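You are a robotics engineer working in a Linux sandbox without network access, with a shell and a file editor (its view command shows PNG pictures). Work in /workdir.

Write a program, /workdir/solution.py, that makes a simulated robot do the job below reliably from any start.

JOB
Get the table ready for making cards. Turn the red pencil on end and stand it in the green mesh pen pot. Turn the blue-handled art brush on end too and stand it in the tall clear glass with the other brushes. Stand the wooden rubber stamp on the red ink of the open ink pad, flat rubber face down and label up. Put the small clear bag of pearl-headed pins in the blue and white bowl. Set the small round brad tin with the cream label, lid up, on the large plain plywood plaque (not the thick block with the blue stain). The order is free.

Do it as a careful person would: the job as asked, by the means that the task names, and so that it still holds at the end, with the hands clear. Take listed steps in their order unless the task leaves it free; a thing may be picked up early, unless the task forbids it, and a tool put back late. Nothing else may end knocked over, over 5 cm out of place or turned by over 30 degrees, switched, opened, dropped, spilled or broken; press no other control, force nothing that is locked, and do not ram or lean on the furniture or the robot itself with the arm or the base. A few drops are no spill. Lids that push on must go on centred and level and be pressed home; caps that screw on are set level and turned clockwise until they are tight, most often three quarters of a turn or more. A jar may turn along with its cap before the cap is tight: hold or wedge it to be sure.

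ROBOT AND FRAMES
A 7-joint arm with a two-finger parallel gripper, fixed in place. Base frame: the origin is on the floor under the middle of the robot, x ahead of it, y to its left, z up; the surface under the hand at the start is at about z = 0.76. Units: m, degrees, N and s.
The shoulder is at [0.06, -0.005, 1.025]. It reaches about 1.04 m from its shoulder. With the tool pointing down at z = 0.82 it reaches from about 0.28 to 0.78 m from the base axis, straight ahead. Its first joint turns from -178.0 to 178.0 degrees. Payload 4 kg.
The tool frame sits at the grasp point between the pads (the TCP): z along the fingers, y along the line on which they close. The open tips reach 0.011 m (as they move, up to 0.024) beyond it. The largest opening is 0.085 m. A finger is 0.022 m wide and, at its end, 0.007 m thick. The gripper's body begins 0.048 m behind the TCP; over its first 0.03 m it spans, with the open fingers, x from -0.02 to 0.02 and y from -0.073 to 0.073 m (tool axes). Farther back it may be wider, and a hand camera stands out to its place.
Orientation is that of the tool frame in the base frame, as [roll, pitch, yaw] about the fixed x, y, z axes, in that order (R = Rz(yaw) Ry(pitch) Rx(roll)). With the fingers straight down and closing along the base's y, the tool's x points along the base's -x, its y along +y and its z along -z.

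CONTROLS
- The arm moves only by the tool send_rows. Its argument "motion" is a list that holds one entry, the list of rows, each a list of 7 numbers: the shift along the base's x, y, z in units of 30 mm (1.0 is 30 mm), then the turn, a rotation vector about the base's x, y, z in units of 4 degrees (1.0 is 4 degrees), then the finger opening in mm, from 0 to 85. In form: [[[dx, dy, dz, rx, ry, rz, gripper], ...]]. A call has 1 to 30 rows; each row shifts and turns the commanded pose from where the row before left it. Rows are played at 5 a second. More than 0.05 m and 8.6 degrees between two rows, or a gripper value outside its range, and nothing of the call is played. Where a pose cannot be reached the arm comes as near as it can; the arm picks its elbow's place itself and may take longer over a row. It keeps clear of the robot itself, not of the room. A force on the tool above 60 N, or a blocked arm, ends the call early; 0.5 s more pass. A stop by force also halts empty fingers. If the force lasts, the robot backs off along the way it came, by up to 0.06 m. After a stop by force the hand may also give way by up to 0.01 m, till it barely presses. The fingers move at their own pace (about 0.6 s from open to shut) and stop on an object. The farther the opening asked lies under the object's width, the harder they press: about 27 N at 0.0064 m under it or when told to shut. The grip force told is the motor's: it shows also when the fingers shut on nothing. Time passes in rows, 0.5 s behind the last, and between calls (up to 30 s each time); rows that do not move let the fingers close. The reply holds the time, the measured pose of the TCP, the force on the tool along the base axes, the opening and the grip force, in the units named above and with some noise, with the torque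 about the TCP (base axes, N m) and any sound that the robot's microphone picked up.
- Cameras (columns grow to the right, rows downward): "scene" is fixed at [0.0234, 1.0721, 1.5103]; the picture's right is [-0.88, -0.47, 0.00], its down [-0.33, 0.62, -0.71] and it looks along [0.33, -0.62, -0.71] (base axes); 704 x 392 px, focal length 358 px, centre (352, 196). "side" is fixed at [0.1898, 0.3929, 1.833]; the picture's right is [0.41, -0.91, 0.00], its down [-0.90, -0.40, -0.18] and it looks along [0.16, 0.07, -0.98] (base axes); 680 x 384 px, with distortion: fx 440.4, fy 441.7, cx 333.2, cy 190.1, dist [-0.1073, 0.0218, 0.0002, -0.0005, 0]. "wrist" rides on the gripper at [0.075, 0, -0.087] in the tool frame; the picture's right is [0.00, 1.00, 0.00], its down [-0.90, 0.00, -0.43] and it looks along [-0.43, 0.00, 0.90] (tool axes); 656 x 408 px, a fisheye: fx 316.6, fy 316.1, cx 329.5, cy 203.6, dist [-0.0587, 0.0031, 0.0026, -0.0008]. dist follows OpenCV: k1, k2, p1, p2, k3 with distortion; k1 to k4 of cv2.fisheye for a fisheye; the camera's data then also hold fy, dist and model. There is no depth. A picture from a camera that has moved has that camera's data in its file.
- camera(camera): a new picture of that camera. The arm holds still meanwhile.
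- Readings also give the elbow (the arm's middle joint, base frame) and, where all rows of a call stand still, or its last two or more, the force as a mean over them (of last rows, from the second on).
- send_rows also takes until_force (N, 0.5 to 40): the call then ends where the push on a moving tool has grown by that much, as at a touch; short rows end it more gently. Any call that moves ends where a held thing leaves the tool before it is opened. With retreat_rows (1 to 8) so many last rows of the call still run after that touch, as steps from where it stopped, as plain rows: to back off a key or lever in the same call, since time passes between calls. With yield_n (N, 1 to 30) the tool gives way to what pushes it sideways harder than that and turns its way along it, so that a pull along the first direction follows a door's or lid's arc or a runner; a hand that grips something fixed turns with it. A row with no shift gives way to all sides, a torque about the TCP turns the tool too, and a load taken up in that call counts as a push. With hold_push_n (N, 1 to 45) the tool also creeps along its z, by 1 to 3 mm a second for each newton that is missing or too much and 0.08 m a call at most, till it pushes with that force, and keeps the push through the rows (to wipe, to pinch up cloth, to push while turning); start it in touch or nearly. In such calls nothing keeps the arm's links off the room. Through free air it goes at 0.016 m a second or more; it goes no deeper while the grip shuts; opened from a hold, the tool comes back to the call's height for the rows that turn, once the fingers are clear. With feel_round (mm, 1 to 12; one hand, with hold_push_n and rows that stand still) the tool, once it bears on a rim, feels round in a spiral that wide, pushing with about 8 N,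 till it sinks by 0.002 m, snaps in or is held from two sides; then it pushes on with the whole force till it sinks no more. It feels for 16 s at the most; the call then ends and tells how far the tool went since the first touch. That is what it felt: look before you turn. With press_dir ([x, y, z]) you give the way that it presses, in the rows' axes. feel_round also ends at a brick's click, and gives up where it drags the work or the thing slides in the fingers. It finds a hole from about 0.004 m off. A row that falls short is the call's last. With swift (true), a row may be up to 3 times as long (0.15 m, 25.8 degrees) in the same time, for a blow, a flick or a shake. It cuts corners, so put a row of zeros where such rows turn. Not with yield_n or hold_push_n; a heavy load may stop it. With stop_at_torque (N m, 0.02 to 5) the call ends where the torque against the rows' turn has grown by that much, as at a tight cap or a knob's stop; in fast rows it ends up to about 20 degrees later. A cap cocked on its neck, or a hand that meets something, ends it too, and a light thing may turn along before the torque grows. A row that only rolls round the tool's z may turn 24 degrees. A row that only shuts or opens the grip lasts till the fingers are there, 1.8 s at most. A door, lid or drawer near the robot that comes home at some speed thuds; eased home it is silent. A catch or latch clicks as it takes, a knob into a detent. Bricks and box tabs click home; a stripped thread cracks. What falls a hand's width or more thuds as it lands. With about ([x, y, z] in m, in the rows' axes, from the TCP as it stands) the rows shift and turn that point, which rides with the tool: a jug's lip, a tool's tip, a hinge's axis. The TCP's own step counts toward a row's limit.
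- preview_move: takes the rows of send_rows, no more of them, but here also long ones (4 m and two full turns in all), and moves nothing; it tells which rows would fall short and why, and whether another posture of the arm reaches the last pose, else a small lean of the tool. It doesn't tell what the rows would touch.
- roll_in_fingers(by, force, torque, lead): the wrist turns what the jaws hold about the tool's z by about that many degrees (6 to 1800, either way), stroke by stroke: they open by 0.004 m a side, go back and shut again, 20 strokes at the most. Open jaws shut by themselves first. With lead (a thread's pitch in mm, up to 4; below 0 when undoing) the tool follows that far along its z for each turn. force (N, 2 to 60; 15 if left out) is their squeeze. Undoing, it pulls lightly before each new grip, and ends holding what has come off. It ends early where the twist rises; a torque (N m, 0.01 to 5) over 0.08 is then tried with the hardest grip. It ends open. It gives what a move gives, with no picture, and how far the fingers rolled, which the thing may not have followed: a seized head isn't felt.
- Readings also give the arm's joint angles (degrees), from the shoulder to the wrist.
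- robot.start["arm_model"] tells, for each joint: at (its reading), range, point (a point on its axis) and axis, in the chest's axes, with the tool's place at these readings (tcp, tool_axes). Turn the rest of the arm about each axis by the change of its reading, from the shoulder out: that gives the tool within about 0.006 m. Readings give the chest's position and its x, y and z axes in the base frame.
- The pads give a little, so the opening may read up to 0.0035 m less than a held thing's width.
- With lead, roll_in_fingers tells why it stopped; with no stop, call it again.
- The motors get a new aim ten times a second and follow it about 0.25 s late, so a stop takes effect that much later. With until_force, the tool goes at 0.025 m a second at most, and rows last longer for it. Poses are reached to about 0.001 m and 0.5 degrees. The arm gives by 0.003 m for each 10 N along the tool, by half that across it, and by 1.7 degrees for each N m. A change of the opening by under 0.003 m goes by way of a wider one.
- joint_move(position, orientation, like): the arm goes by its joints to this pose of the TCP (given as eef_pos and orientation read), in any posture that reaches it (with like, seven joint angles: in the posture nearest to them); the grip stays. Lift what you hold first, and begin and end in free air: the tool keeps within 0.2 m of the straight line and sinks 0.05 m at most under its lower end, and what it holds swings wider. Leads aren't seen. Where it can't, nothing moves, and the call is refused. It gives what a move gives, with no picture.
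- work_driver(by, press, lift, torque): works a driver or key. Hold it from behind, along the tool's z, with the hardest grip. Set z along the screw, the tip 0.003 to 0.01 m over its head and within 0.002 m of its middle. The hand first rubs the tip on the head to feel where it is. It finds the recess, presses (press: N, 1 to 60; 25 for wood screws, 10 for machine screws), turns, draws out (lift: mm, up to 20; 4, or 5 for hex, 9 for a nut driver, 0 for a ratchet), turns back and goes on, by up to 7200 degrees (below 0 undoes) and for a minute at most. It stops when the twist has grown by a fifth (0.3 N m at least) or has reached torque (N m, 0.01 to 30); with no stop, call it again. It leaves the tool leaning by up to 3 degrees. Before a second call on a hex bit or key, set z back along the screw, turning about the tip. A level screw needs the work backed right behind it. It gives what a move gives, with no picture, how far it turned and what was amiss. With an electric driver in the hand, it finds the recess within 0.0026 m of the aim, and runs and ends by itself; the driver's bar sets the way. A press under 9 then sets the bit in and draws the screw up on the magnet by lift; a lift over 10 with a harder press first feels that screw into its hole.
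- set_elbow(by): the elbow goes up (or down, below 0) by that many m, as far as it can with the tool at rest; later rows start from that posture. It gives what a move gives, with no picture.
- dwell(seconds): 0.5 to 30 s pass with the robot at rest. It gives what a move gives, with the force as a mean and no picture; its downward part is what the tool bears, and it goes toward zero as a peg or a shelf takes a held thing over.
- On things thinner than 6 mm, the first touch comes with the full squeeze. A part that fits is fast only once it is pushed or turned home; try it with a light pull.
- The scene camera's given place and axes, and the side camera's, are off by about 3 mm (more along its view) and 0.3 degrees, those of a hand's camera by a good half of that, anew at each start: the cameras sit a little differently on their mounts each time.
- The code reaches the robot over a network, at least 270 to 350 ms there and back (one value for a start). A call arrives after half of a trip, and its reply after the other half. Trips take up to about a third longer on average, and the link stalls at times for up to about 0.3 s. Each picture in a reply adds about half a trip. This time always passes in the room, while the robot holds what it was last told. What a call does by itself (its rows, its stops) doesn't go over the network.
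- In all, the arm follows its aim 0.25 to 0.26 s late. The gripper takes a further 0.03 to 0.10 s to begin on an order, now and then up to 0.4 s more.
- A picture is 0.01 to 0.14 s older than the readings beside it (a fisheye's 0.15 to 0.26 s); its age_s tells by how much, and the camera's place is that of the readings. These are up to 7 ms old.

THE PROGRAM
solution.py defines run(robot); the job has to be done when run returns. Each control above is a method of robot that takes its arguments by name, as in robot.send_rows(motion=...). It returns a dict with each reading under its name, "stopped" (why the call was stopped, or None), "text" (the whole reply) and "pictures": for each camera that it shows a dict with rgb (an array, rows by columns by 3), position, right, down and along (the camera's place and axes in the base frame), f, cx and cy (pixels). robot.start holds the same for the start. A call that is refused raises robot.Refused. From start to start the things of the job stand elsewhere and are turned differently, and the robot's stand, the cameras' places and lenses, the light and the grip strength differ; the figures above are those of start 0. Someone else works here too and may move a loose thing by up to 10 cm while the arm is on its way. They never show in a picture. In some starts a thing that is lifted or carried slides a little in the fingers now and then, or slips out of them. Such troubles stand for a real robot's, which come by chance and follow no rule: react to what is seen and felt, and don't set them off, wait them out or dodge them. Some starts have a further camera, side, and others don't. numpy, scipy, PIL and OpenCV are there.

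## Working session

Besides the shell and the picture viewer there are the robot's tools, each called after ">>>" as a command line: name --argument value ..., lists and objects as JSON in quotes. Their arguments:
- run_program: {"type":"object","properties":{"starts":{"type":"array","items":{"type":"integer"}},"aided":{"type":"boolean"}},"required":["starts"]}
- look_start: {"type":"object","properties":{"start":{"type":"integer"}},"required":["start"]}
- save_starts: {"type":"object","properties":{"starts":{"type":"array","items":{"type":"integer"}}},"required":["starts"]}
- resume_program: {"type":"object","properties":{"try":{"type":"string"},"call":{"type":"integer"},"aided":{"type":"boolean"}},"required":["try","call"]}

Start 0 reads:
time_s: 0.0
eef_pos: [0.4262, 0.1723, 1.1253]
orientation: [-180.0, 0.0, 180.0]
ft_force: [-0.4, -0.3, 0.8]
moment: [-0.03, 0.03, 0.0]
grip_width: 0.0852
grasp_force: 0.1
joint angles: [-2.6, 16.0, -38.5, 76.8, 9.9, 90.6, 145.3]
elbow: [0.1697, -0.0099, 1.4293]
chest position: [-0.0001, -0.0, 1.0248]
chest axes: [[1.0, -0.0002, 0.0], [0.0002, 1.0, 0.0], [0.0, 0.0, 1.0]]
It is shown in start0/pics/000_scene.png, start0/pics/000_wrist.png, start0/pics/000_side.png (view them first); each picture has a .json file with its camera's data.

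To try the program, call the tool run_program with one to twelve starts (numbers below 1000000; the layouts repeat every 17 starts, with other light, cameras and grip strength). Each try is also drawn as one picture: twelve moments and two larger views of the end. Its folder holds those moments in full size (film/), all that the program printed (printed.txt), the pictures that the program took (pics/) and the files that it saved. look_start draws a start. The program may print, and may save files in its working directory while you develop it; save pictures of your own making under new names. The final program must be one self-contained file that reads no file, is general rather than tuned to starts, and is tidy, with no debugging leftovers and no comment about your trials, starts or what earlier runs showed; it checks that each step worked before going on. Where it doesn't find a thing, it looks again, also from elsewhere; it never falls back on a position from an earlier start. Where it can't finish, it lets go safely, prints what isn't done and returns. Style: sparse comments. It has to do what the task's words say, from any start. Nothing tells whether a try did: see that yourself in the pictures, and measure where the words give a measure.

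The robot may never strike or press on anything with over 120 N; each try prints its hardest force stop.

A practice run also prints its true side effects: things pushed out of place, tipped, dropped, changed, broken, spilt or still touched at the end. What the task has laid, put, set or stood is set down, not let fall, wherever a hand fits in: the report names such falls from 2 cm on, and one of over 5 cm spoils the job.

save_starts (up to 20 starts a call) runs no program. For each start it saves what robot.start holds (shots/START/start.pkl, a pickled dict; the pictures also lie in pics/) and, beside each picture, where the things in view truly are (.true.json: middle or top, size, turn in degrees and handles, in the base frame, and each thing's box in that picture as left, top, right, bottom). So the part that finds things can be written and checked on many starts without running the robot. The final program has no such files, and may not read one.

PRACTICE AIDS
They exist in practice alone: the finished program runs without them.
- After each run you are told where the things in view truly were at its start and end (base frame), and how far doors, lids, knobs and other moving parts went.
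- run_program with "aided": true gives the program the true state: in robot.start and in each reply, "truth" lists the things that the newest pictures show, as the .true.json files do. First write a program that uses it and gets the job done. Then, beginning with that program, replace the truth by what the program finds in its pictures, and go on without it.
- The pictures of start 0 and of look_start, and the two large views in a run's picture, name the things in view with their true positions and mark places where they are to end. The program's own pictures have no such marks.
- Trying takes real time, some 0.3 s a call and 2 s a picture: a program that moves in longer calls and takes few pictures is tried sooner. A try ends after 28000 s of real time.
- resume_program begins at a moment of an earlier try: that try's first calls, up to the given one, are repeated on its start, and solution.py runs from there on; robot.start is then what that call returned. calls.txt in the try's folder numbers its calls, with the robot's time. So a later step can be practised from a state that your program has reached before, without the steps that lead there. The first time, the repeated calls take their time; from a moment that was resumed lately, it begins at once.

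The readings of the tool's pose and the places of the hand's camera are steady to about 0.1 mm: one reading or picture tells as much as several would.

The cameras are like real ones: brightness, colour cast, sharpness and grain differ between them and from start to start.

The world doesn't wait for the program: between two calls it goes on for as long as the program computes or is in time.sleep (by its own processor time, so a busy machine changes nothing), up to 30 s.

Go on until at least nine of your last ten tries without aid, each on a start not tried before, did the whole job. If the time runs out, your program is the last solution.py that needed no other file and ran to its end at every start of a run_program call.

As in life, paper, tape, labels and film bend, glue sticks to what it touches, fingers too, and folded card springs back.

```bash
cd /workdir; ls -laR . | head -50; cat start0/pics/*.json | head -150; nproc; free -g; python3 -c "import cv2, scipy, numpy; print(cv2.__version__, scipy.__version__, numpy.__version__)"; pip list 2>/dev/null
```

```text
.:
total 16
drwxr-xr-x  4 agent agent 4096 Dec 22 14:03 .
drwxr-xr-x 22 root  root  4096 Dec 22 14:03 ..
drwxr-xr-x  2 agent agent 4096 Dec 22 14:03 pics
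drwxr-xr-x  3 agent agent 4096 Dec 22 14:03 start0

./pics:
total 8
drwxr-xr-x 2 agent agent 4096 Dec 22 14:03 .
drwxr-xr-x 4 agent agent 4096 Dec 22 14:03 ..

./start0:
total 12
drwxr-xr-x 3 agent agent 4096 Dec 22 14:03 .
drwxr-xr-x 4 agent agent 4096 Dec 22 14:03 ..
drwxr-xr-x 2 agent agent 4096 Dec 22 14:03 pics

./start0/pics:
total 1136
drwxr-xr-x 2 agent agent   4096 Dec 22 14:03 .
drwxr-xr-x 3 agent agent   4096 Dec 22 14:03 ..
-rw-r--r-- 1 agent agent    197 Jan  1  1970 000_scene.json
-rw-r--r-- 1 agent agent 442145 Jan  1  1970 000_scene.png
-rw-r--r-- 1 agent agent    276 Jan  1  1970 000_side.json
-rw-r--r-- 1 agent agent 354465 Jan  1  1970 000_side.png
-rw-r--r-- 1 agent agent    273 Jan  1  1970 000_wrist.json
-rw-r--r-- 1 agent agent 342714 Jan  1  1970 000_wrist.png
{"position": [0.0234, 1.0721, 1.5103], "right": [-0.8839, -0.4678, 0.0], "down": [-0.3307, 0.6249, -0.7072], "along": [0.3308, -0.625, -0.707], "f": 358.5, "cx": 352.0, "cy": 196.0, "age_s": 0.035}{"position": [0.1898, 0.3929, 1.833], "right": [0.4104, -0.9119, 0.0], "down": [-0.8972, -0.4038, -0.1788], "along": [0.1631, 0.0734, -0.9839], "f": 440.4, "cx": 333.2, "cy": 190.1, "fy": 441.7, "dist": [-0.1073, 0.0218, 0.0002, -0.0005, 0], "model": "radial", "age_s": 0.043}{"position": [0.3509, 0.1718, 1.2124], "right": [-0.0012, 1.0, -0.0001], "down": [0.9028, 0.0011, 0.4301], "along": [0.4301, 0.0003, -0.9028], "f": 316.6, "cx": 329.5, "cy": 203.6, "fy": 316.1, "dist": [-0.0587, 0.0031, 0.0026, -0.0008], "model": "fisheye", "age_s": 0.213}2
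               total        used        free      shared  buff/cache   available
Mem:               3           0           3           0           0           3
Swap:              0           0           0
4.12.0 1.16.1 2.3.5
```

View /workdir/start0/pics/000_scene.png

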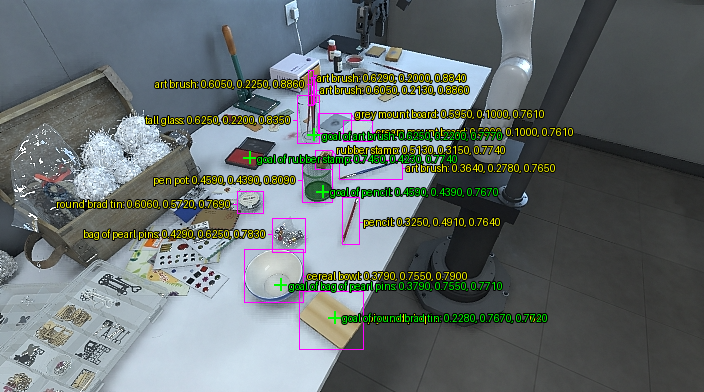

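View /workdir/start0/pics/000_wrist.png

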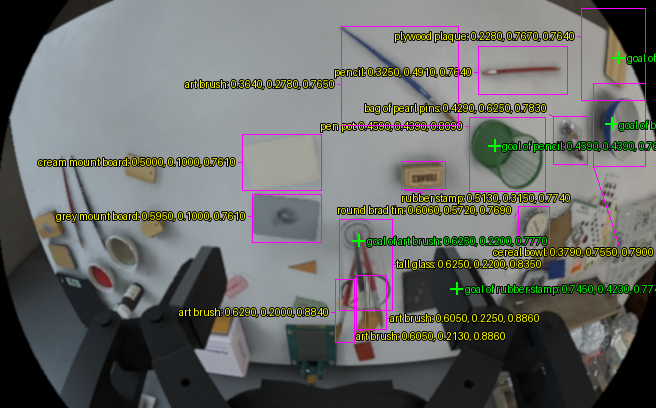

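View /workdir/start0/pics/000_side.png

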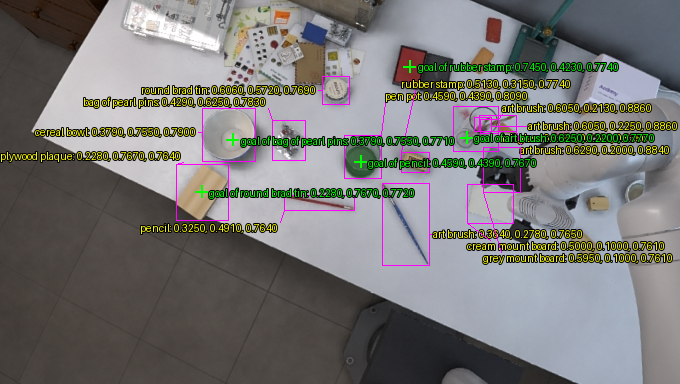

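>>> save_starts --starts '[0,1,2,3,4,5,6,7,8,9,10,11,12,13,14,15,16]'

```text
shots/0: start.pkl, pics/000_scene.true.json, pics/000_wrist.true.json, pics/000_side.true.json
shots/1: start.pkl, pics/000_scene.true.json, pics/000_wrist.true.json, pics/000_side.true.json
shots/2: start.pkl, pics/000_scene.true.json, pics/000_wrist.true.json, pics/000_side.true.json
shots/3: start.pkl, pics/000_scene.true.json, pics/000_wrist.true.json, pics/000_side.true.json
shots/4: start.pkl, pics/000_scene.true.json, pics/000_wrist.true.json, pics/000_side.true.json
shots/5: start.pkl, pics/000_scene.true.json, pics/000_wrist.true.json, pics/000_side.true.json
shots/6: start.pkl, pics/000_scene.true.json, pics/000_wrist.true.json, pics/000_side.true.json
shots/7: start.pkl, pics/000_scene.true.json, pics/000_wrist.true.json, pics/000_side.true.json
shots/8: start.pkl, pics/000_scene.true.json, pics/000_wrist.true.json, pics/000_side.true.json
shots/9: start.pkl, pics/000_scene.true.json, pics/000_wrist.true.json, pics/000_side.true.json
shots/10: start.pkl, pics/000_scene.true.json, pics/000_wrist.true.json, pics/000_side.true.json
shots/11: start.pkl, pics/000_scene.true.json, pics/000_wrist.true.json, pics/000_side.true.json
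shots/12: start.pkl, pics/000_scene.true.json, pics/000_wrist.true.json, pics/000_side.true.json
shots/13: start.pkl, pics/000_scene.true.json, pics/000_wrist.true.json, pics/000_side.true.json
shots/14: start.pkl, pics/000_scene.true.json, pics/000_wrist.true.json, pics/000_side.true.json
shots/15: start.pkl, pics/000_scene.true.json, pics/000_wrist.true.json, pics/000_side.true.json
shots/16: start.pkl, pics/000_scene.true.json, pics/000_wrist.true.json, pics/000_side.true.json
```

```bash
cd /workdir; ls -R shots/0; cat shots/0/pics/000_scene.true.json; echo; cat shots/0/pics/000_wrist.true.json; echo; python3 -c "
import pickle
d=pickle.load(open('shots/0/start.pkl','rb'))
for k,v in d.items():
    if k=='pictures':
        for c,p in v.items(): print(c,{a:(b if a!='rgb' else b.shape) for a,b in p.items()})
    else: print(k,v)
"
```

```text
shots/0:
pics
start.pkl

shots/0/pics:
000_scene.json
000_scene.png
000_scene.true.json
000_side.json
000_side.png
000_side.true.json
000_wrist.json
000_wrist.png
000_wrist.true.json
{"time_s": 0.0, "things": [{"name": "pencil", "centre": [0.325, 0.491, 0.764], "size": [0.172, 0.008, 0.008], "yaw": 104.0, "tilt": 0, "foot_top_z": [0.76, 0.768], "box": [342, 197, 359, 244]}, {"name": "pen pot", "centre": [0.459, 0.439, 0.809], "size": [0.08, 0.08, 0.098], "yaw": -123.0, "tilt": 0, "foot_top_z": [0.76, 0.858], "box": [302, 158, 332, 202]}, {"name": "art brush", "centre": [0.364, 0.278, 0.765], "size": [0.225, 0.009, 0.01], "yaw": 53.0, "tilt": 0, "foot_top_z": [0.76, 0.77], "box": [339, 160, 402, 179]}, {"name": "tall glass", "centre": [0.625, 0.22, 0.835], "size": [0.064, 0.062, 0.15], "yaw": 149.0, "tilt": 0, "foot_top_z": [0.76, 0.91], "box": [297, 95, 319, 143]}, {"name": "rubber stamp", "centre": [0.513, 0.315, 0.774], "size":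 [0.062, 0.032, 0.028], "yaw": -85.0, "tilt": 0, "foot_top_z": [0.76, 0.788], "box": [315, 150, 332, 169]}, {"name": "ink pad", "top": [0.745, 0.423, 0.774], "size": [0.096, 0.058], "yaw": -170.0}, {"name": "bag of pearl pins", "centre": [0.429, 0.625, 0.783], "size": [0.062, 0.06, 0.046], "yaw": -104.0, "tilt": 0, "foot_top_z": [0.76, 0.806], "box": [272, 218, 305, 252]}, {"name": "cereal bowl", "centre": [0.379, 0.755, 0.79], "size": [0.13, 0.128, 0.06], "yaw": 4.0, "tilt": 0, "foot_top_z": [0.76, 0.82], "box": [244, 249, 303, 302]}, {"name": "round brad tin", "centre": [0.606, 0.572, 0.769], "size": [0.068, 0.068, 0.019], "yaw": -138.0, "tilt": 0, "foot_top_z": [0.76, 0.779], "box": [237, 191, 263, 213]}, {"name": "plywood plaque", "centre": [0.228, 0.767, 0.764], "size": [0.12, 0.08, 0.009], "yaw": 171.0, "tilt": 0, "foot_top_z": [0.76, 0.769], "box": [299, 291, 363, 349]}, {"name": "art brush", "centre": [0.605, 0.213, 0.886], "size": [0.225, 0.009, 0.01], "yaw": -161.0, "tilt": 87, "foot_top_z": [0.774, 0.999], "box": [313, 75, 316, 102]}, {"name": "art brush", "centre": [0.605, 0.225, 0.886], "size": [0.225, 0.009, 0.01], "yaw": 168.0, "tilt": 84, "foot_top_z": [0.774, 0.999], "box": [311, 77, 314, 104]}, {"name": "art brush", "centre": [0.629, 0.2, 0.884], "size": [0.225, 0.009, 0.01], "yaw": -116.0, "tilt": 95, "foot_top_z": [0.773, 0.996], "box": [308, 70, 313, 105]}, {"name": "cream mount board", "centre": [0.5, 0.1, 0.761], "size": [0.11, 0.075, 0.002], "yaw": -81.0, "tilt": 0, "foot_top_z": [0.76, 0.762], "box": [343, 120, 372, 141]}, {"name": "grey mount board", "centre": [0.595, 0.1, 0.761], "size": [0.11, 0.075, 0.002], "yaw": -97.0, "tilt": 0, "foot_top_z": [0.76, 0.762], "box": [318, 113, 351, 133]}]}
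{"time_s": 0.0, "things": [{"name": "pencil", "centre": [0.325, 0.491, 0.764], "size": [0.172, 0.008, 0.008], "yaw": 104.0, "tilt": 0, "foot_top_z": [0.76, 0.768], "box": [478, 46, 567, 94]}, {"name": "pen pot", "centre": [0.459, 0.439, 0.809], "size": [0.08, 0.08, 0.098], "yaw": -123.0, "tilt": 0, "foot_top_z": [0.76, 0.858], "box": [469, 117, 545, 191]}, {"name": "art brush", "centre": [0.364, 0.278, 0.765], "size": [0.225, 0.009, 0.01], "yaw": 53.0, "tilt": 0, "foot_top_z": [0.76, 0.77], "box": [341, 26, 458, 125]}, {"name": "tall glass", "centre": [0.625, 0.22, 0.835], "size": [0.064, 0.062, 0.15], "yaw": 149.0, "tilt": 0, "foot_top_z": [0.76, 0.91], "box": [339, 219, 392, 310]}, {"name": "rubber stamp", "centre": [0.513, 0.315, 0.774], "size": [0.062, 0.032, 0.028], "yaw": -85.0, "tilt": 0, "foot_top_z": [0.76, 0.788], "box": [401, 161, 445, 189]}, {"name": "ink pad", "top": [0.745, 0.423, 0.774], "size": [0.096, 0.058], "yaw": -170.0}, {"name": "bag of pearl pins", "centre": [0.429, 0.625, 0.783], "size": [0.062, 0.06, 0.046], "yaw": -104.0, "tilt": 0, "foot_top_z": [0.76, 0.806], "box": [553, 116, 587, 164]}, {"name": "cereal bowl", "centre": [0.379, 0.755, 0.79], "size": [0.13, 0.128, 0.06], "yaw": 4.0, "tilt": 0, "foot_top_z": [0.76, 0.82], "box": [593, 83, 645, 166]}, {"name": "round brad tin", "centre": [0.606, 0.572, 0.769], "size": [0.068, 0.068, 0.019], "yaw": -138.0, "tilt": 0, "foot_top_z": [0.76, 0.779], "box": [518, 206, 549, 242]}, {"name": "plywood plaque", "centre": [0.228, 0.767, 0.764], "size": [0.12, 0.08, 0.009], "yaw": 171.0, "tilt": 0, "foot_top_z": [0.76, 0.769], "box": [581, 8, 645, 100]}, {"name": "art brush", "centre": [0.605, 0.213, 0.886], "size": [0.225, 0.009, 0.01], "yaw": -161.0, "tilt": 87, "foot_top_z": [0.774, 0.999], "box": [356,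 275, 369, 329]}, {"name": "art brush", "centre": [0.605, 0.225, 0.886], "size": [0.225, 0.009, 0.01], "yaw": 168.0, "tilt": 84, "foot_top_z": [0.774, 0.999], "box": [365, 275, 386, 329]}, {"name": "art brush", "centre": [0.629, 0.2, 0.884], "size": [0.225, 0.009, 0.01], "yaw": -116.0, "tilt": 95, "foot_top_z": [0.773, 0.996], "box": [335, 279, 354, 342]}, {"name": "cream mount board", "centre": [0.5, 0.1, 0.761], "size": [0.11, 0.075, 0.002], "yaw": -81.0, "tilt": 0, "foot_top_z": [0.76, 0.762], "box": [242, 134, 321, 190]}, {"name": "grey mount board", "centre": [0.595, 0.1, 0.761], "size": [0.11, 0.075, 0.002], "yaw": -97.0, "tilt": 0, "foot_top_z": [0.76, 0.762], "box": [252, 194, 321, 242]}]}
stopped None
text time_s: 0.0
eef_pos: [0.4262, 0.1723, 1.1253]
orientation: [-180.0, 0.0, 180.0]
ft_force: [-0.4, -0.3, 0.8]
moment: [-0.03, 0.03, 0.0]
grip_width: 0.0852
grasp_force: 0.1
joint angles: [-2.6, 16.0, -38.5, 76.8, 9.9, 90.6, 145.3]
elbow: [0.1697, -0.0099, 1.4293]
chest position: [-0.0001, -0.0, 1.0248]
chest axes: [[1.0, -0.0002, 0.0], [0.0002, 1.0, 0.0], [0.0, 0.0, 1.0]]
time_s 0.0
eef_pos [0.4262, 0.1723, 1.1253]
orientation [-180.0, 0.0, 180.0]
ft_force [-0.4, -0.3, 0.8]
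moment [-0.03, 0.03, 0.0]
grip_width 0.0852
grasp_force 0.1
joint angles [-2.6, 16.0, -38.5, 76.8, 9.9, 90.6, 145.3]
elbow [0.1697, -0.0099, 1.4293]
chest position [-0.0001, -0.0, 1.0248]
chest axes [[1.0, -0.0002, 0.0], [0.0002, 1.0, 0.0], [0.0, 0.0, 1.0]]
scene {'position': array([0.0234, 1.0721, 1.5103]), 'right': array([-0.8839, -0.4678,  0.    ]), 'down': array([-0.3307,  0.6249, -0.7072]), 'along': array([ 0.3308, -0.625 , -0.707 ]), 'f': 358.5, 'cx': 352.0, 'cy': 196.0, 'age_s': 0.035, 'rgb': (392, 704, 3)}
wrist {'position': array([0.3509, 0.1718, 1.2124]), 'right': array([-1.2e-03,  1.0e+00, -1.0e-04]), 'down': array([0.9028, 0.0011, 0.4301]), 'along': array([ 4.301e-01,  3.000e-04, -9.028e-01]), 'f': 316.6, 'cx': 329.5, 'cy': 203.6, 'fy': 316.1, 'dist': array([-0.0587,  0.0031,  0.0026, -0.0008]), 'model': 'fisheye', 'age_s': 0.213, 'rgb': (408, 656, 3)}
side {'position': array([0.1898, 0.3929, 1.833 ]), 'right': array([ 0.4104, -0.9119,  0.    ]), 'down': array([-0.8972, -0.4038, -0.1788]), 'along': array([ 0.1631,  0.0734, -0.9839]), 'f': 440.4, 'cx': 333.2, 'cy': 190.1, 'fy': 441.7, 'dist': array([-0.1073,  0.0218,  0.0002, -0.0005,  0.    ]), 'model': 'radial', 'age_s': 0.043, 'rgb': (384, 680, 3)}
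arm_model {'at': [-2.59, 15.96, -38.45, 76.77, 9.85, 90.59, 145.32], 'range': [[-175.0, 175.0], [-126.0, 126.0], [-175.0, 175.0], [2.0, 145.0], [-175.0, 175.0], [-117.0, 117.0], [-175.0, 175.0]], 'point': [[0.06, 0.0, -0.1284], [0.0598, -0.0054, 0.0], [0.1173, -0.0144, 0.2023], [0.1715, -0.0118, 0.4056], [0.3393, 0.1119, 0.4089], [0.4264, 0.1723, 0.41], [0.4263, 0.1724, 0.2425]], 'axis': [[0.0, 0.0, 1.0], [0.0452, 0.999, 0.0], [-0.2747, 0.0124, -0.9614], [-0.5618, 0.8094, 0.171], [-0.8225, -0.5687, -0.0103], [-0.5688, 0.8225, -0.0001], [-0.0001, 0.0, 1.0]], 'slides': [False, False, False, False, False, False, False], 'tcp': [0.4263, 0.1724, 0.1005], 'tool_axes': [[-1.0, 0.0003, -0.0001], [0.0003, 1.0, 0.0], [0.0001, 0.0, -1.0]]}
```

```bash
cd /workdir; cat > /tmp/a.py <<'E'
import pickle,json,glob
import numpy as np
for s in range(17):
    d=pickle.load(open(f'shots/{s}/start.pkl','rb'))
    print('==',s,d['eef_pos'],d['orientation'],list(d['pictures']), d['chest_position'] if 'chest_position' in d else d['chest position'], d['joint angles'])
    for c,p in d['pictures'].items(): print('   ',c,np.round(p['position'],3),np.round(p['along'],2),p['f'],p['rgb'].shape,p.get('model'))
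    seen={}
    for f in glob.glob(f'shots/{s}/pics/*.true.json'):
        for t in json.load(open(f))['things']:
            seen[(t['name'],tuple(t.get('centre',t.get('top'))))]=t
    for k,t in sorted(seen.items()):
        print('     ',k,t['size'],t['yaw'],t.get('tilt'))
E
python3 /tmp/a.py
```

```text
== 0 [0.4262, 0.1723, 1.1253] [-180.0, 0.0, 180.0] ['scene', 'wrist', 'side'] [-0.0001, -0.0, 1.0248] [-2.6, 16.0, -38.5, 76.8, 9.9, 90.6, 145.3]
    scene [0.023 1.072 1.51 ] [ 0.33 -0.62 -0.71] 358.5 (392, 704, 3) None
    wrist [0.351 0.172 1.212] [ 0.43  0.   -0.9 ] 316.6 (408, 656, 3) fisheye
    side [0.19  0.393 1.833] [ 0.16  0.07 -0.98] 440.4 (384, 680, 3) radial
      ('art brush', (0.364, 0.278, 0.765)) [0.225, 0.009, 0.01] 53.0 0
      ('art brush', (0.605, 0.213, 0.886)) [0.225, 0.009, 0.01] -161.0 87
      ('art brush', (0.605, 0.225, 0.886)) [0.225, 0.009, 0.01] 168.0 84
      ('art brush', (0.629, 0.2, 0.884)) [0.225, 0.009, 0.01] -116.0 95
      ('bag of pearl pins', (0.429, 0.625, 0.783)) [0.062, 0.06, 0.046] -104.0 0
      ('cereal bowl', (0.379, 0.755, 0.79)) [0.13, 0.128, 0.06] 4.0 0
      ('cream mount board', (0.5, 0.1, 0.761)) [0.11, 0.075, 0.002] -81.0 0
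      ('grey mount board', (0.595, 0.1, 0.761)) [0.11, 0.075, 0.002] -97.0 0
      ('ink pad', (0.745, 0.423, 0.774)) [0.096, 0.058] -170.0 None
      ('pen pot', (0.459, 0.439, 0.809)) [0.08, 0.08, 0.098] -123.0 0
      ('pencil', (0.325, 0.491, 0.764)) [0.172, 0.008, 0.008] 104.0 0
      ('plywood plaque', (0.228, 0.767, 0.764)) [0.12, 0.08, 0.009] 171.0 0
      ('round brad tin', (0.606, 0.572, 0.769)) [0.068, 0.068, 0.019] -138.0 0
      ('rubber stamp', (0.513, 0.315, 0.774)) [0.062, 0.032, 0.028] -85.0 0
      ('tall glass', (0.625, 0.22, 0.835)) [0.064, 0.062, 0.15] 149.0 0
== 1 [0.3841, 0.2527, 1.1667] [180.0, 0.0, 180.0] ['scene', 'wrist', 'side'] [-0.0001, -0.0002, 1.0249] [36.3, 13.7, -2.0, 68.5, 0.5, 97.8, 141.8]
    scene [-0.259  0.616  1.57 ] [ 0.68 -0.23 -0.7 ] 531.5 (392, 704, 3) None
    wrist [0.308 0.253 1.254] [ 0.43  0.   -0.9 ] 316.6 (408, 656, 3) fisheye
    side [0.66  0.582 1.845] [-0.32 -0.16 -0.93] 392.1 (384, 680, 3) radial
      ('art brush', (0.394, 0.182, 0.765)) [0.225, 0.009, 0.01] 85.0 0
      ('art brush', (0.519, 0.137, 0.886)) [0.225, 0.009, 0.01] -120.0 84
      ('art brush', (0.531, 0.133, 0.886)) [0.225, 0.009, 0.01] -89.0 87
      ('art brush', (0.55, 0.153, 0.884)) [0.225, 0.009, 0.01] -44.0 95
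      ('bag of pearl pins', (0.494, 0.523, 0.783)) [0.062, 0.06, 0.046] 30.0 0
      ('cereal bowl', (0.406, 0.78, 0.79)) [0.13, 0.128, 0.06] -169.0 0
      ('ink pad', (0.762, 0.323, 0.774)) [0.096, 0.058] -58.0 None
      ('pen pot', (0.463, 0.382, 0.809)) [0.08, 0.08, 0.098] 179.0 0
      ('pencil', (0.249, 0.319, 0.764)) [0.172, 0.008, 0.008] 161.0 0
      ('plywood plaque', (0.213, 0.427, 0.764)) [0.12, 0.08, 0.009] 86.0 0
      ('round brad tin', (0.606, 0.522, 0.769)) [0.068, 0.068, 0.019] -138.0 0
      ('rubber stamp', (0.635, 0.406, 0.774)) [0.062, 0.032, 0.028] 28.0 0
      ('tall glass', (0.53, 0.155, 0.835)) [0.064, 0.062, 0.15] -138.0 0
== 2 [0.3991, 0.2285, 1.1436] [-180.0, 0.0, -180.0] ['scene', 'wrist', 'side'] [-0.0001, -0.0001, 1.0247] [25.2, 13.6, -11.7, 73.3, 2.8, 93.4, 143.5]
    scene [0.687 1.084 1.589] [-0.31 -0.64 -0.7 ] 439.9 (392, 704, 3) None
    wrist [0.323 0.228 1.23 ] [ 0.43 -0.   -0.9 ] 316.6 (408, 656, 3) fisheye
    side [0.688 0.216 1.848] [-0.29  0.05 -0.95] 483.5 (384, 680, 3) radial
      ('art brush', (0.303, 0.161, 0.765)) [0.225, 0.009, 0.01] -80.0 0
      ('art brush', (0.521, 0.124, 0.884)) [0.225, 0.009, 0.01] 103.0 95
      ('art brush', (0.548, 0.13, 0.886)) [0.225, 0.009, 0.01] 58.0 87
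      ('art brush', (0.556, 0.121, 0.886)) [0.225, 0.009, 0.01] 27.0 84
      ('bag of pearl pins', (0.463, 0.573, 0.783)) [0.062, 0.06, 0.046] -80.0 0
      ('cereal bowl', (0.381, 0.771, 0.79)) [0.13, 0.128, 0.06] 63.0 0
      ('ink pad', (0.613, 0.294, 0.774)) [0.096, 0.058] -135.0 None
      ('ink pad', (0.639, 0.269, 0.768)) [0.11, 0.144, 0.016] -135.0 0
      ('pen pot', (0.448, 0.391, 0.809)) [0.08, 0.08, 0.098] -117.0 0
      ('pencil', (0.294, 0.394, 0.764)) [0.172, 0.008, 0.008] -28.0 0
      ('plywood plaque', (0.369, 0.538, 0.764)) [0.12, 0.08, 0.009] -94.0 0
      ('round brad tin', (0.606, 0.472, 0.769)) [0.068, 0.068, 0.019] -138.0 0
      ('rubber stamp', (0.441, 0.209, 0.774)) [0.062, 0.032, 0.028] 2.0 0
      ('tall glass', (0.537, 0.112, 0.835)) [0.064, 0.062, 0.15] 9.0 0
== 3 [0.2215, 0.3042, 1.2056] [179.9, 0.0, -180.0] ['scene', 'wrist', 'side'] [-0.0001, 0.0001, 1.0246] [66.9, 5.0, 5.9, 71.9, -0.5, 103.1, 118.8]
    scene [0.693 0.866 1.779] [-0.17 -0.57 -0.8 ] 398.9 (392, 704, 3) None
    wrist [0.147 0.305 1.292] [ 0.43  0.   -0.9 ] 316.6 (408, 656, 3) fisheye
    side [0.673 0.158 2.003] [-0.2   0.06 -0.98] 319.1 (384, 680, 3) radial
      ('art brush', (0.506, 0.014, 0.765)) [0.225, 0.009, 0.01] -19.0 0
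      ('bag of pearl pins', (0.441, 0.273, 0.783)) [0.062, 0.06, 0.046] 173.0 0
      ('cereal bowl', (0.421, 0.63, 0.79)) [0.13, 0.128, 0.06] 2.0 0
      ('ink pad', (0.81, 0.07, 0.774)) [0.096, 0.058] -179.0 None
      ('pen pot', (0.681, -0.045, 0.809)) [0.08, 0.08, 0.098] 2.0 0
      ('pencil', (0.297, -0.148, 0.764)) [0.172, 0.008, 0.008] 99.0 0
      ('plywood plaque', (0.461, 0.408, 0.764)) [0.12, 0.08, 0.009] -122.0 0
      ('round brad tin', (0.706, 0.221, 0.769)) [0.068, 0.068, 0.019] -138.0 0
      ('rubber stamp', (0.587, -0.087, 0.774)) [0.062, 0.032, 0.028] -34.0 0
      ('tall glass', (0.806, -0.108, 0.835)) [0.064, 0.062, 0.15] 5.0 0
== 4 [0.1429, 0.3478, 1.2025] [-180.0, 0.0, 180.0] ['scene', 'wrist', 'side'] [-0.0, -0.0, 1.0248] [82.6, 6.8, 7.5, 70.5, -0.9, 102.8, 104.7]
    scene [-0.191  0.772  1.568] [ 0.55 -0.42 -0.72] 523.1 (392, 704, 3) None
    wrist [0.067 0.347 1.29 ] [ 0.43 -0.   -0.9 ] 316.6 (408, 656, 3) fisheye
    side [0.432 0.594 1.851] [-0.07 -0.22 -0.97] 387.1 (384, 680, 3) radial
      ('art brush', (0.318, 0.285, 0.765)) [0.225, 0.009, 0.01] 84.0 0
      ('bag of pearl pins', (0.485, 0.437, 0.783)) [0.062, 0.06, 0.046] 115.0 0
      ('cereal bowl', (0.386, 0.697, 0.79)) [0.13, 0.128, 0.06] 166.0 0
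      ('ink pad', (0.676, 0.279, 0.774)) [0.096, 0.058] 93.0 None
      ('pen pot', (0.49, 0.306, 0.809)) [0.08, 0.08, 0.098] -93.0 0
      ('pencil', (0.394, 0.301, 0.764)) [0.172, 0.008, 0.008] 78.0 0
      ('plywood plaque', (0.236, 0.52, 0.764)) [0.12, 0.08, 0.009] -79.0 0
      ('round brad tin', (0.606, 0.472, 0.769)) [0.068, 0.068, 0.019] -138.0 0
      ('rubber stamp', (0.47, 0.22, 0.774)) [0.062, 0.032, 0.028] -90.0 0
      ('tall glass', (0.516, 0.131, 0.835)) [0.064, 0.062, 0.15] -82.0 0
== 5 [-0.0065, 0.376, 1.1234] [-180.0, 0.0, 180.0] ['scene', 'wrist', 'side'] [-0.0, 0.0, 1.0249] [98.8, 9.3, -1.2, 82.1, 0.2, 88.6, 80.0]
    scene [0.331 1.073 1.747] [-0.03 -0.52 -0.85] 355.5 (392, 704, 3) None
    wrist [-0.081  0.377  1.21 ] [ 0.43  0.   -0.9 ] 316.6 (408, 656, 3) fisheye
    side [0.268 0.102 1.871] [ 0.04  0.29 -0.95] 372.9 (384, 680, 3) radial
      ('art brush', (0.354, 0.451, 0.765)) [0.225, 0.009, 0.01] 98.0 0
      ('bag of pearl pins', (0.491, 0.559, 0.783)) [0.062, 0.06, 0.046] -78.0 0
      ('cereal bowl', (0.248, 0.882, 0.79)) [0.13, 0.128, 0.06] -175.0 0
      ('ink pad', (0.632, 0.314, 0.774)) [0.096, 0.058] -82.0 None
      ('pen pot', (0.443, 0.402, 0.809)) [0.08, 0.08, 0.098] 40.0 0
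      ('pencil', (0.241, 0.18, 0.764)) [0.172, 0.008, 0.008] 57.0 0
      ('plywood plaque', (0.271, 0.705, 0.764)) [0.12, 0.08, 0.009] 124.0 0
      ('round brad tin', (0.606, 0.522, 0.769)) [0.068, 0.068, 0.019] -138.0 0
      ('rubber stamp', (0.498, 0.211, 0.774)) [0.062, 0.032, 0.028] -78.0 0
      ('tall glass', (0.607, 0.176, 0.835)) [0.064, 0.062, 0.15] -158.0 0
== 6 [0.3868, 0.2487, 1.1758] [180.0, 0.0, -180.0] ['scene', 'wrist', 'side'] [-0.0001, 0.0, 1.0248] [35.8, 13.9, -1.9, 66.6, 0.5, 99.5, 142.4]
    scene [0.902 0.    1.692] [-0.47  0.34 -0.82] 465.8 (392, 704, 3) None
    wrist [0.311 0.25  1.263] [ 0.43 -0.   -0.9 ] 316.6 (408, 656, 3) fisheye
    side [0.251 0.524 1.978] [ 0.14 -0.1  -0.99] 400.7 (384, 680, 3) radial
      ('art brush', (0.29, 0.389, 0.765)) [0.225, 0.009, 0.01] 13.0 0
      ('art brush', (0.638, 0.14, 0.886)) [0.225, 0.009, 0.01] -143.0 84
      ('art brush', (0.647, 0.133, 0.886)) [0.225, 0.009, 0.01] -112.0 87
      ('art brush', (0.673, 0.143, 0.884)) [0.225, 0.009, 0.01] -67.0 95
      ('bag of pearl pins', (0.441, 0.561, 0.783)) [0.062, 0.06, 0.046] 144.0 0
      ('cereal bowl', (0.368, 0.838, 0.79)) [0.13, 0.128, 0.06] -48.0 0
      ('ink pad', (0.618, 0.271, 0.774)) [0.096, 0.058] -41.0 None
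      ('pen pot', (0.47, 0.41, 0.809)) [0.08, 0.08, 0.098] -90.0 0
      ('pencil', (0.216, 0.191, 0.764)) [0.172, 0.008, 0.008] 85.0 0
      ('plywood plaque', (0.229, 0.532, 0.764)) [0.12, 0.08, 0.009] 103.0 0
      ('round brad tin', (0.606, 0.522, 0.769)) [0.068, 0.068, 0.019] -138.0 0
      ('rubber stamp', (0.443, 0.312, 0.774)) [0.062, 0.032, 0.028] 63.0 0
      ('tall glass', (0.655, 0.153, 0.835)) [0.064, 0.062, 0.15] -161.0 0
== 7 [0.2706, 0.2615, 1.2025] [180.0, 0.0, -180.0] ['scene', 'wrist', 'side'] [-0.0001, 0.0, 1.0247] [51.7, 3.9, 0.9, 73.7, -0.1, 102.4, 129.1]
    scene [-0.064  1.104  1.527] [ 0.37 -0.62 -0.69] 356.7 (392, 704, 3) None
    wrist [0.195 0.26  1.29 ] [ 0.43 -0.   -0.9 ] 316.6 (408, 656, 3) fisheye
    side [0.88  0.456 1.919] [-0.35 -0.01 -0.94] 393.5 (384, 680, 3) radial
      ('art brush', (0.388, 0.192, 0.765)) [0.225, 0.009, 0.01] 120.0 0
      ('bag of pearl pins', (0.458, 0.533, 0.783)) [0.062, 0.06, 0.046] -124.0 0
      ('cereal bowl', (0.297, 0.866, 0.79)) [0.13, 0.128, 0.06] 87.0 0
      ('ink pad', (0.805, 0.397, 0.774)) [0.096, 0.058] -170.0 None
      ('pen pot', (0.533, 0.357, 0.809)) [0.08, 0.08, 0.098] -119.0 0
      ('pencil', (0.36, 0.457, 0.764)) [0.172, 0.008, 0.008] 172.0 0
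      ('plywood plaque', (0.441, 0.674, 0.764)) [0.12, 0.08, 0.009] 65.0 0
      ('round brad tin', (0.656, 0.522, 0.769)) [0.068, 0.068, 0.019] -138.0 0
      ('rubber stamp', (0.506, 0.224, 0.774)) [0.062, 0.032, 0.028] -159.0 0
      ('tall glass', (0.706, 0.161, 0.835)) [0.064, 0.062, 0.15] -64.0 0
== 8 [0.2615, 0.2705, 1.1462] [180.0, 0.0, -180.0] ['scene', 'wrist', 'side'] [0.0, -0.0001, 1.0247] [52.9, 3.2, -0.2, 84.9, 0.0, 92.0, 126.9]
    scene [0.842 0.973 1.563] [-0.51 -0.56 -0.65] 538.5 (392, 704, 3) None
    wrist [0.186 0.27  1.234] [ 0.43 -0.   -0.9 ] 316.6 (408, 656, 3) fisheye
    side [0.563 0.293 1.884] [-0.18 -0.02 -0.98] 414.4 (384, 680, 3) radial
      ('art brush', (0.394, 0.212, 0.765)) [0.225, 0.009, 0.01] -97.0 0
      ('art brush', (0.6, 0.116, 0.886)) [0.225, 0.009, 0.01] 154.0 87
      ('art brush', (0.608, 0.125, 0.886)) [0.225, 0.009, 0.01] 123.0 84
      ('bag of pearl pins', (0.599, 0.368, 0.783)) [0.062, 0.06, 0.046] 159.0 0
      ('cereal bowl', (0.26, 0.756, 0.79)) [0.13, 0.128, 0.06] 147.0 0
      ('ink pad', (0.649, 0.222, 0.774)) [0.096, 0.058] -94.0 None
      ('pen pot', (0.493, 0.244, 0.809)) [0.08, 0.08, 0.098] 91.0 0
      ('pencil', (0.296, 0.193, 0.764)) [0.172, 0.008, 0.008] -117.0 0
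      ('plywood plaque', (0.275, 0.505, 0.764)) [0.12, 0.08, 0.009] -170.0 0
      ('round brad tin', (0.606, 0.472, 0.769)) [0.068, 0.068, 0.019] -138.0 0
      ('rubber stamp', (0.479, 0.105, 0.774)) [0.062, 0.032, 0.028] 94.0 0
      ('tall glass', (0.619, 0.107, 0.835)) [0.064, 0.062, 0.15] 105.0 0
== 9 [0.2214, 0.3041, 1.2019] [-180.0, 0.0, -180.0] ['scene', 'wrist', 'side'] [0.0001, 0.0, 1.0249] [62.5, 5.1, 0.8, 72.6, -0.1, 102.4, 118.2]
    scene [0.799 0.924 1.725] [-0.38 -0.51 -0.77] 462.3 (392, 704, 3) None
    wrist [0.147 0.304 1.289] [ 0.43  0.   -0.9 ] 316.6 (408, 656, 3) fisheye
    side [0.671 0.308 1.87 ] [-0.21  0.03 -0.98] 360.3 (384, 680, 3) radial
      ('art brush', (0.458, 0.313, 0.765)) [0.225, 0.009, 0.01] 83.0 0
      ('bag of pearl pins', (0.459, 0.629, 0.783)) [0.062, 0.06, 0.046] 33.0 0
      ('cereal bowl', (0.339, 0.78, 0.79)) [0.13, 0.128, 0.06] -17.0 0
      ('ink pad', (0.831, 0.347, 0.774)) [0.096, 0.058] 91.0 None
      ('pen pot', (0.579, 0.441, 0.809)) [0.08, 0.08, 0.098] 169.0 0
      ('pencil', (0.285, 0.442, 0.764)) [0.172, 0.008, 0.008] 152.0 9
      ('plywood plaque', (0.3, 0.594, 0.764)) [0.12, 0.08, 0.009] 36.0 0
      ('round brad tin', (0.656, 0.572, 0.769)) [0.068, 0.068, 0.019] -138.0 0
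      ('rubber stamp', (0.527, 0.26, 0.774)) [0.062, 0.032, 0.028] -150.0 0
      ('tall glass', (0.725, 0.232, 0.835)) [0.064, 0.062, 0.15] -129.0 0
== 10 [0.0708, 0.369, 1.183] [-180.0, 0.0, -180.0] ['scene', 'wrist', 'side'] [0.0001, -0.0001, 1.0248] [95.8, 7.9, 9.4, 72.8, -1.3, 99.4, 93.4]
    scene [0.865 0.828 1.656] [-0.54 -0.41 -0.74] 422.5 (392, 704, 3) None
    wrist [-0.004  0.368  1.27 ] [ 0.43  0.   -0.9 ] 316.6 (408, 656, 3) fisheye
    side [0.463 0.242 1.824] [-0.14  0.15 -0.98] 347.7 (384, 680, 3) radial
      ('art brush', (0.328, 0.384, 0.765)) [0.225, 0.009, 0.01] 72.0 0
      ('bag of pearl pins', (0.43, 0.464, 0.783)) [0.062, 0.06, 0.046] -58.0 0
      ('cereal bowl', (0.3, 0.799, 0.79)) [0.13, 0.128, 0.06] 94.0 0
      ('ink pad', (0.673, 0.426, 0.774)) [0.096, 0.058] -87.0 None
      ('pen pot', (0.536, 0.444, 0.809)) [0.08, 0.08, 0.098] 103.0 0
      ('pencil', (0.218, 0.503, 0.764)) [0.172, 0.008, 0.008] -97.0 0
      ('plywood plaque', (0.379, 0.639, 0.764)) [0.12, 0.08, 0.009] 9.0 0
      ('round brad tin', (0.606, 0.572, 0.769)) [0.068, 0.068, 0.019] -138.0 0
      ('rubber stamp', (0.523, 0.34, 0.774)) [0.062, 0.032, 0.028] -76.0 0
      ('tall glass', (0.656, 0.259, 0.835)) [0.064, 0.062, 0.15] -127.0 0
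== 11 [0.371, 0.0644, 1.1791] [180.0, 0.0, 179.9] ['scene', 'wrist', 'side'] [0.0, 0.0, 1.0247] [118.1, -24.2, 72.0, 82.9, 23.7, 103.8, 138.3]
    scene [-0.388  0.596  1.514] [ 0.79 -0.18 -0.59] 538.5 (392, 704, 3) None
    wrist [0.295 0.065 1.266] [ 0.43 -0.   -0.9 ] 316.6 (408, 656, 3) fisheye
    side [0.419 0.267 1.95 ] [-0.06  0.15 -0.99] 392.1 (384, 680, 3) radial
      ('art brush', (0.349, 0.281, 0.765)) [0.225, 0.009, 0.01] -80.0 0
      ('art brush', (0.586, 0.174, 0.884)) [0.225, 0.009, 0.01] 158.0 95
      ('art brush', (0.596, 0.2, 0.886)) [0.225, 0.009, 0.01] 113.0 87
      ('art brush', (0.608, 0.201, 0.886)) [0.225, 0.009, 0.01] 82.0 84
      ('bag of pearl pins', (0.48, 0.505, 0.783)) [0.062, 0.06, 0.046] 108.0 0
      ('cereal bowl', (0.332, 0.766, 0.79)) [0.13, 0.128, 0.06] 73.0 0
      ('ink pad', (0.713, 0.334, 0.774)) [0.096, 0.058] 88.0 None
      ('pen pot', (0.52, 0.41, 0.809)) [0.08, 0.08, 0.098] -90.0 0
      ('pencil', (0.293, 0.147, 0.764)) [0.172, 0.008, 0.008] -3.0 9
      ('plywood plaque', (0.306, 0.524, 0.764)) [0.12, 0.08, 0.009] -122.0 0
      ('round brad tin', (0.656, 0.522, 0.769)) [0.068, 0.068, 0.019] -138.0 0
      ('rubber stamp', (0.493, 0.264, 0.774)) [0.062, 0.032, 0.028] 38.0 0
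      ('tall glass', (0.605, 0.18, 0.835)) [0.064, 0.062, 0.15] 64.0 0
== 12 [0.176, 0.3324, 1.135] [180.0, 0.0, -180.0] ['scene', 'wrist', 'side'] [-0.0, 0.0, 1.0249] [70.6, 5.2, 0.0, 84.8, 0.0, 90.1, 109.4]
    scene [ 0.813 -0.264  1.595] [-0.35  0.59 -0.73] 482.0 (392, 704, 3) None
    wrist [0.1   0.333 1.222] [ 0.43  0.   -0.9 ] 316.6 (408, 656, 3) fisheye
    side [0.474 0.586 1.893] [-0.03 -0.23 -0.97] 388.6 (384, 680, 3) radial
      ('art brush', (0.467, 0.295, 0.765)) [0.225, 0.009, 0.01] 3.0 0
      ('bag of pearl pins', (0.516, 0.612, 0.783)) [0.062, 0.06, 0.046] 130.0 0
      ('cereal bowl', (0.319, 0.619, 0.79)) [0.13, 0.128, 0.06] -19.0 0
      ('ink pad', (0.804, 0.25, 0.774)) [0.096, 0.058] -12.0 None
      ('pen pot', (0.535, 0.406, 0.809)) [0.08, 0.08, 0.098] 162.0 0
      ('pencil', (0.278, 0.171, 0.764)) [0.172, 0.008, 0.008] -106.0 0
      ('plywood plaque', (0.423, 0.458, 0.764)) [0.12, 0.08, 0.009] 99.0 0
      ('round brad tin', (0.656, 0.472, 0.769)) [0.068, 0.068, 0.019] -138.0 0
      ('rubber stamp', (0.556, 0.191, 0.774)) [0.062, 0.032, 0.028] 50.0 0
      ('tall glass', (0.677, 0.106, 0.835)) [0.064, 0.062, 0.15] 180.0 0
== 13 [0.2973, 0.2955, 1.1482] [180.0, 0.0, 180.0] ['scene', 'wrist', 'side'] [-0.0001, -0.0001, 1.0249] [51.4, 8.9, 0.4, 78.0, -0.1, 93.1, 129.0]
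    scene [0.706 0.866 1.649] [-0.33 -0.54 -0.78] 517.5 (392, 704, 3) None
    wrist [0.222 0.294 1.235] [ 0.43  0.   -0.9 ] 316.6 (408, 656, 3) fisheye
    side [0.524 0.119 1.8  ] [-0.17  0.15 -0.97] 399.5 (384, 680, 3) radial
      ('art brush', (0.389, 0.229, 0.765)) [0.225, 0.009, 0.01] 89.0 0
      ('art brush', (0.448, 0.128, 0.884)) [0.225, 0.009, 0.01] 87.0 95
      ('art brush', (0.476, 0.126, 0.886)) [0.225, 0.009, 0.01] 42.0 87
      ('art brush', (0.481, 0.116, 0.886)) [0.225, 0.009, 0.01] 11.0 84
      ('bag of pearl pins', (0.431, 0.507, 0.783)) [0.062, 0.06, 0.046] 27.0 0
      ('cereal bowl', (0.335, 0.666, 0.79)) [0.13, 0.128, 0.06] 62.0 0
      ('ink pad', (0.711, 0.25, 0.774)) [0.096, 0.058] -33.0 None
      ('pen pot', (0.506, 0.34, 0.809)) [0.08, 0.08, 0.098] 60.0 0
      ('pencil', (0.247, 0.327, 0.764)) [0.172, 0.008, 0.008] -82.0 0
      ('plywood plaque', (0.303, 0.478, 0.764)) [0.12, 0.08, 0.009] -177.0 0
      ('round brad tin', (0.606, 0.472, 0.769)) [0.068, 0.068, 0.019] -138.0 0
      ('rubber stamp', (0.568, 0.175, 0.774)) [0.062, 0.032, 0.028] -180.0 0
      ('tall glass', (0.46, 0.112, 0.835)) [0.064, 0.062, 0.15] -7.0 0
== 14 [0.3511, 0.2968, 1.1015] [179.9, 0.1, -179.9] ['scene', 'wrist', 'side'] [0.0003, 0.0001, 1.0246] [44.4, 14.0, -1.3, 80.0, 0.3, 85.8, 134.4]
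    scene [0.676 1.153 1.53 ] [-0.31 -0.7  -0.65] 536.2 (392, 704, 3) None
    wrist [0.276 0.296 1.188] [ 0.43  0.   -0.9 ] 316.6 (408, 656, 3) fisheye
    side [0.415 0.546 1.905] [-0.03 -0.09 -1.  ] 405.4 (384, 680, 3) radial
      ('art brush', (0.257, 0.388, 0.765)) [0.225, 0.009, 0.01] -33.0 0
      ('art brush', (0.537, 0.172, 0.884)) [0.225, 0.009, 0.01] 162.0 95
      ('art brush', (0.546, 0.198, 0.886)) [0.225, 0.009, 0.01] 116.0 87
      ('art brush', (0.558, 0.2, 0.886)) [0.225, 0.009, 0.01] 85.0 84
      ('bag of pearl pins', (0.482, 0.608, 0.783)) [0.062, 0.06, 0.046] 173.0 0
      ('cereal bowl', (0.296, 0.767, 0.79)) [0.13, 0.128, 0.06] -168.0 0
      ('cream mount board', (0.5, 0.05, 0.761)) [0.11, 0.075, 0.002] -81.0 0
      ('ink pad', (0.673, 0.366, 0.774)) [0.096, 0.058] 73.0 None
      ('pen pot', (0.479, 0.433, 0.809)) [0.08, 0.08, 0.098] 147.0 0
      ('pencil', (0.25, 0.199, 0.764)) [0.172, 0.008, 0.008] 72.0 0
      ('plywood plaque', (0.272, 0.565, 0.764)) [0.12, 0.08, 0.009] 94.0 0
      ('round brad tin', (0.606, 0.522, 0.769)) [0.068, 0.068, 0.019] -138.0 0
      ('rubber stamp', (0.5, 0.324, 0.774)) [0.062, 0.032, 0.028] 33.0 0
      ('tall glass', (0.556, 0.179, 0.835)) [0.064, 0.062, 0.15] 67.0 0
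== 15 [0.3712, -0.0611, 1.2031] [-180.0, 0.0, -180.0] ['scene', 'wrist', 'side'] [0.0001, -0.0, 1.0248] [0.7, 1.0, 12.5, 76.6, -0.2, 102.3, -168.3]
    scene [0.763 1.088 1.595] [-0.27 -0.72 -0.64] 394.0 (392, 704, 3) None
    wrist [ 0.297 -0.062  1.29 ] [ 0.43 -0.   -0.9 ] 316.6 (408, 656, 3) fisheye
    side [0.705 0.5   1.943] [-0.29 -0.23 -0.93] 448.5 (384, 680, 3) radial
      ('art brush', (0.524, 0.008, 0.765)) [0.225, 0.009, 0.01] 96.0 0
      ('art brush', (0.688, -0.052, 0.884)) [0.225, 0.009, 0.01] 179.0 95
      ('art brush', (0.689, -0.025, 0.886)) [0.225, 0.009, 0.01] 134.0 87
      ('art brush', (0.7, -0.02, 0.886)) [0.225, 0.009, 0.01] 103.0 84
      ('bag of pearl pins', (0.481, 0.465, 0.783)) [0.062, 0.06, 0.046] 103.0 0
      ('cereal bowl', (0.411, 0.708, 0.79)) [0.13, 0.128, 0.06] 133.0 0
      ('ink pad', (0.831, 0.131, 0.774)) [0.096, 0.058] -13.0 None
      ('pen pot', (0.618, 0.176, 0.809)) [0.08, 0.08, 0.098] -164.0 0
      ('pencil', (0.448, 0.346, 0.764)) [0.172, 0.008, 0.008] -140.0 0
      ('plywood plaque', (0.482, 0.183, 0.764)) [0.12, 0.08, 0.009] -4.0 0
      ('round brad tin', (0.706, 0.321, 0.769)) [0.068, 0.068, 0.019] -138.0 0
      ('rubber stamp', (0.657, 0.079, 0.774)) [0.062, 0.032, 0.028] -95.0 0
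      ('tall glass', (0.704, -0.04, 0.835)) [0.064, 0.062, 0.15] 85.0 0
== 16 [0.4588, 0.0348, 1.101] [180.0, 0.1, -180.0] ['scene', 'wrist', 'side'] [0.0, 0.0001, 1.0249] [-43.2, 31.3, -82.6, 81.3, 31.2, 93.6, 144.0]
    scene [-0.155  0.764  1.649] [ 0.51 -0.45 -0.73] 470.6 (392, 704, 3) None
    wrist [0.383 0.035 1.188] [ 0.43 -0.   -0.9 ] 316.6 (408, 656, 3) fisheye
    side [0.613 0.324 1.964] [-0.19 -0.03 -0.98] 390.4 (384, 680, 3) radial
      ('art brush', (0.34, -0.028, 0.765)) [0.225, 0.009, 0.01] -169.0 0
      ('art brush', (0.549, -0.083, 0.886)) [0.225, 0.009, 0.01] 176.0 87
      ('art brush', (0.554, -0.072, 0.886)) [0.225, 0.009, 0.01] 145.0 84
      ('art brush', (0.567, -0.104, 0.884)) [0.225, 0.009, 0.01] -139.0 95
      ('bag of pearl pins', (0.455, 0.268, 0.783)) [0.062, 0.06, 0.046] -48.0 0
      ('brad tin lid', (0.656, 0.272, 0.777)) [0.072, 0.072, 0.01] -138.0 0
      ('cereal bowl', (0.458, 0.699, 0.79)) [0.13, 0.128, 0.06] -38.0 0
      ('cream mount board', (0.55, -0.2, 0.761)) [0.11, 0.075, 0.002] -81.0 0
      ('ink pad', (0.807, 0.076, 0.774)) [0.096, 0.058] 20.0 None
      ('pen pot', (0.542, 0.138, 0.809)) [0.08, 0.08, 0.098] -8.0 0
      ('pencil', (0.301, 0.162, 0.764)) [0.172, 0.008, 0.008] -99.0 0
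      ('plywood plaque', (0.331, 0.499, 0.764)) [0.12, 0.08, 0.009] -9.0 0
      ('round brad tin', (0.656, 0.272, 0.769)) [0.068, 0.068, 0.019] -138.0 0
      ('rubber stamp', (0.562, 0.018, 0.774)) [0.062, 0.032, 0.028] -49.0 0
      ('tall glass', (0.571, -0.084, 0.835)) [0.064, 0.062, 0.15] 127.0 0
```

```bash
cd /workdir; mkdir -p v; cat > /tmp/m.py <<'E'
import cv2,numpy as np,sys
for cam in ['scene','wrist','side']:
  for k,ss in enumerate([range(0,6),range(6,12),range(12,17)]):
    ims=[cv2.imread(f'shots/{s}/pics/000_{cam}.png') for s in ss]
    for im,s in zip(ims,ss): cv2.putText(im,str(s),(5,20),0,0.7,(0,255,255),2)
    while len(ims)<6: ims.append(ims[0]*0)
    cv2.imwrite(f'v/{cam}{k}.png',np.vstack([np.hstack(ims[i:i+2]) for i in (0,2,4)]))
E
python3 /tmp/m.py
```

```text
(no output)
```

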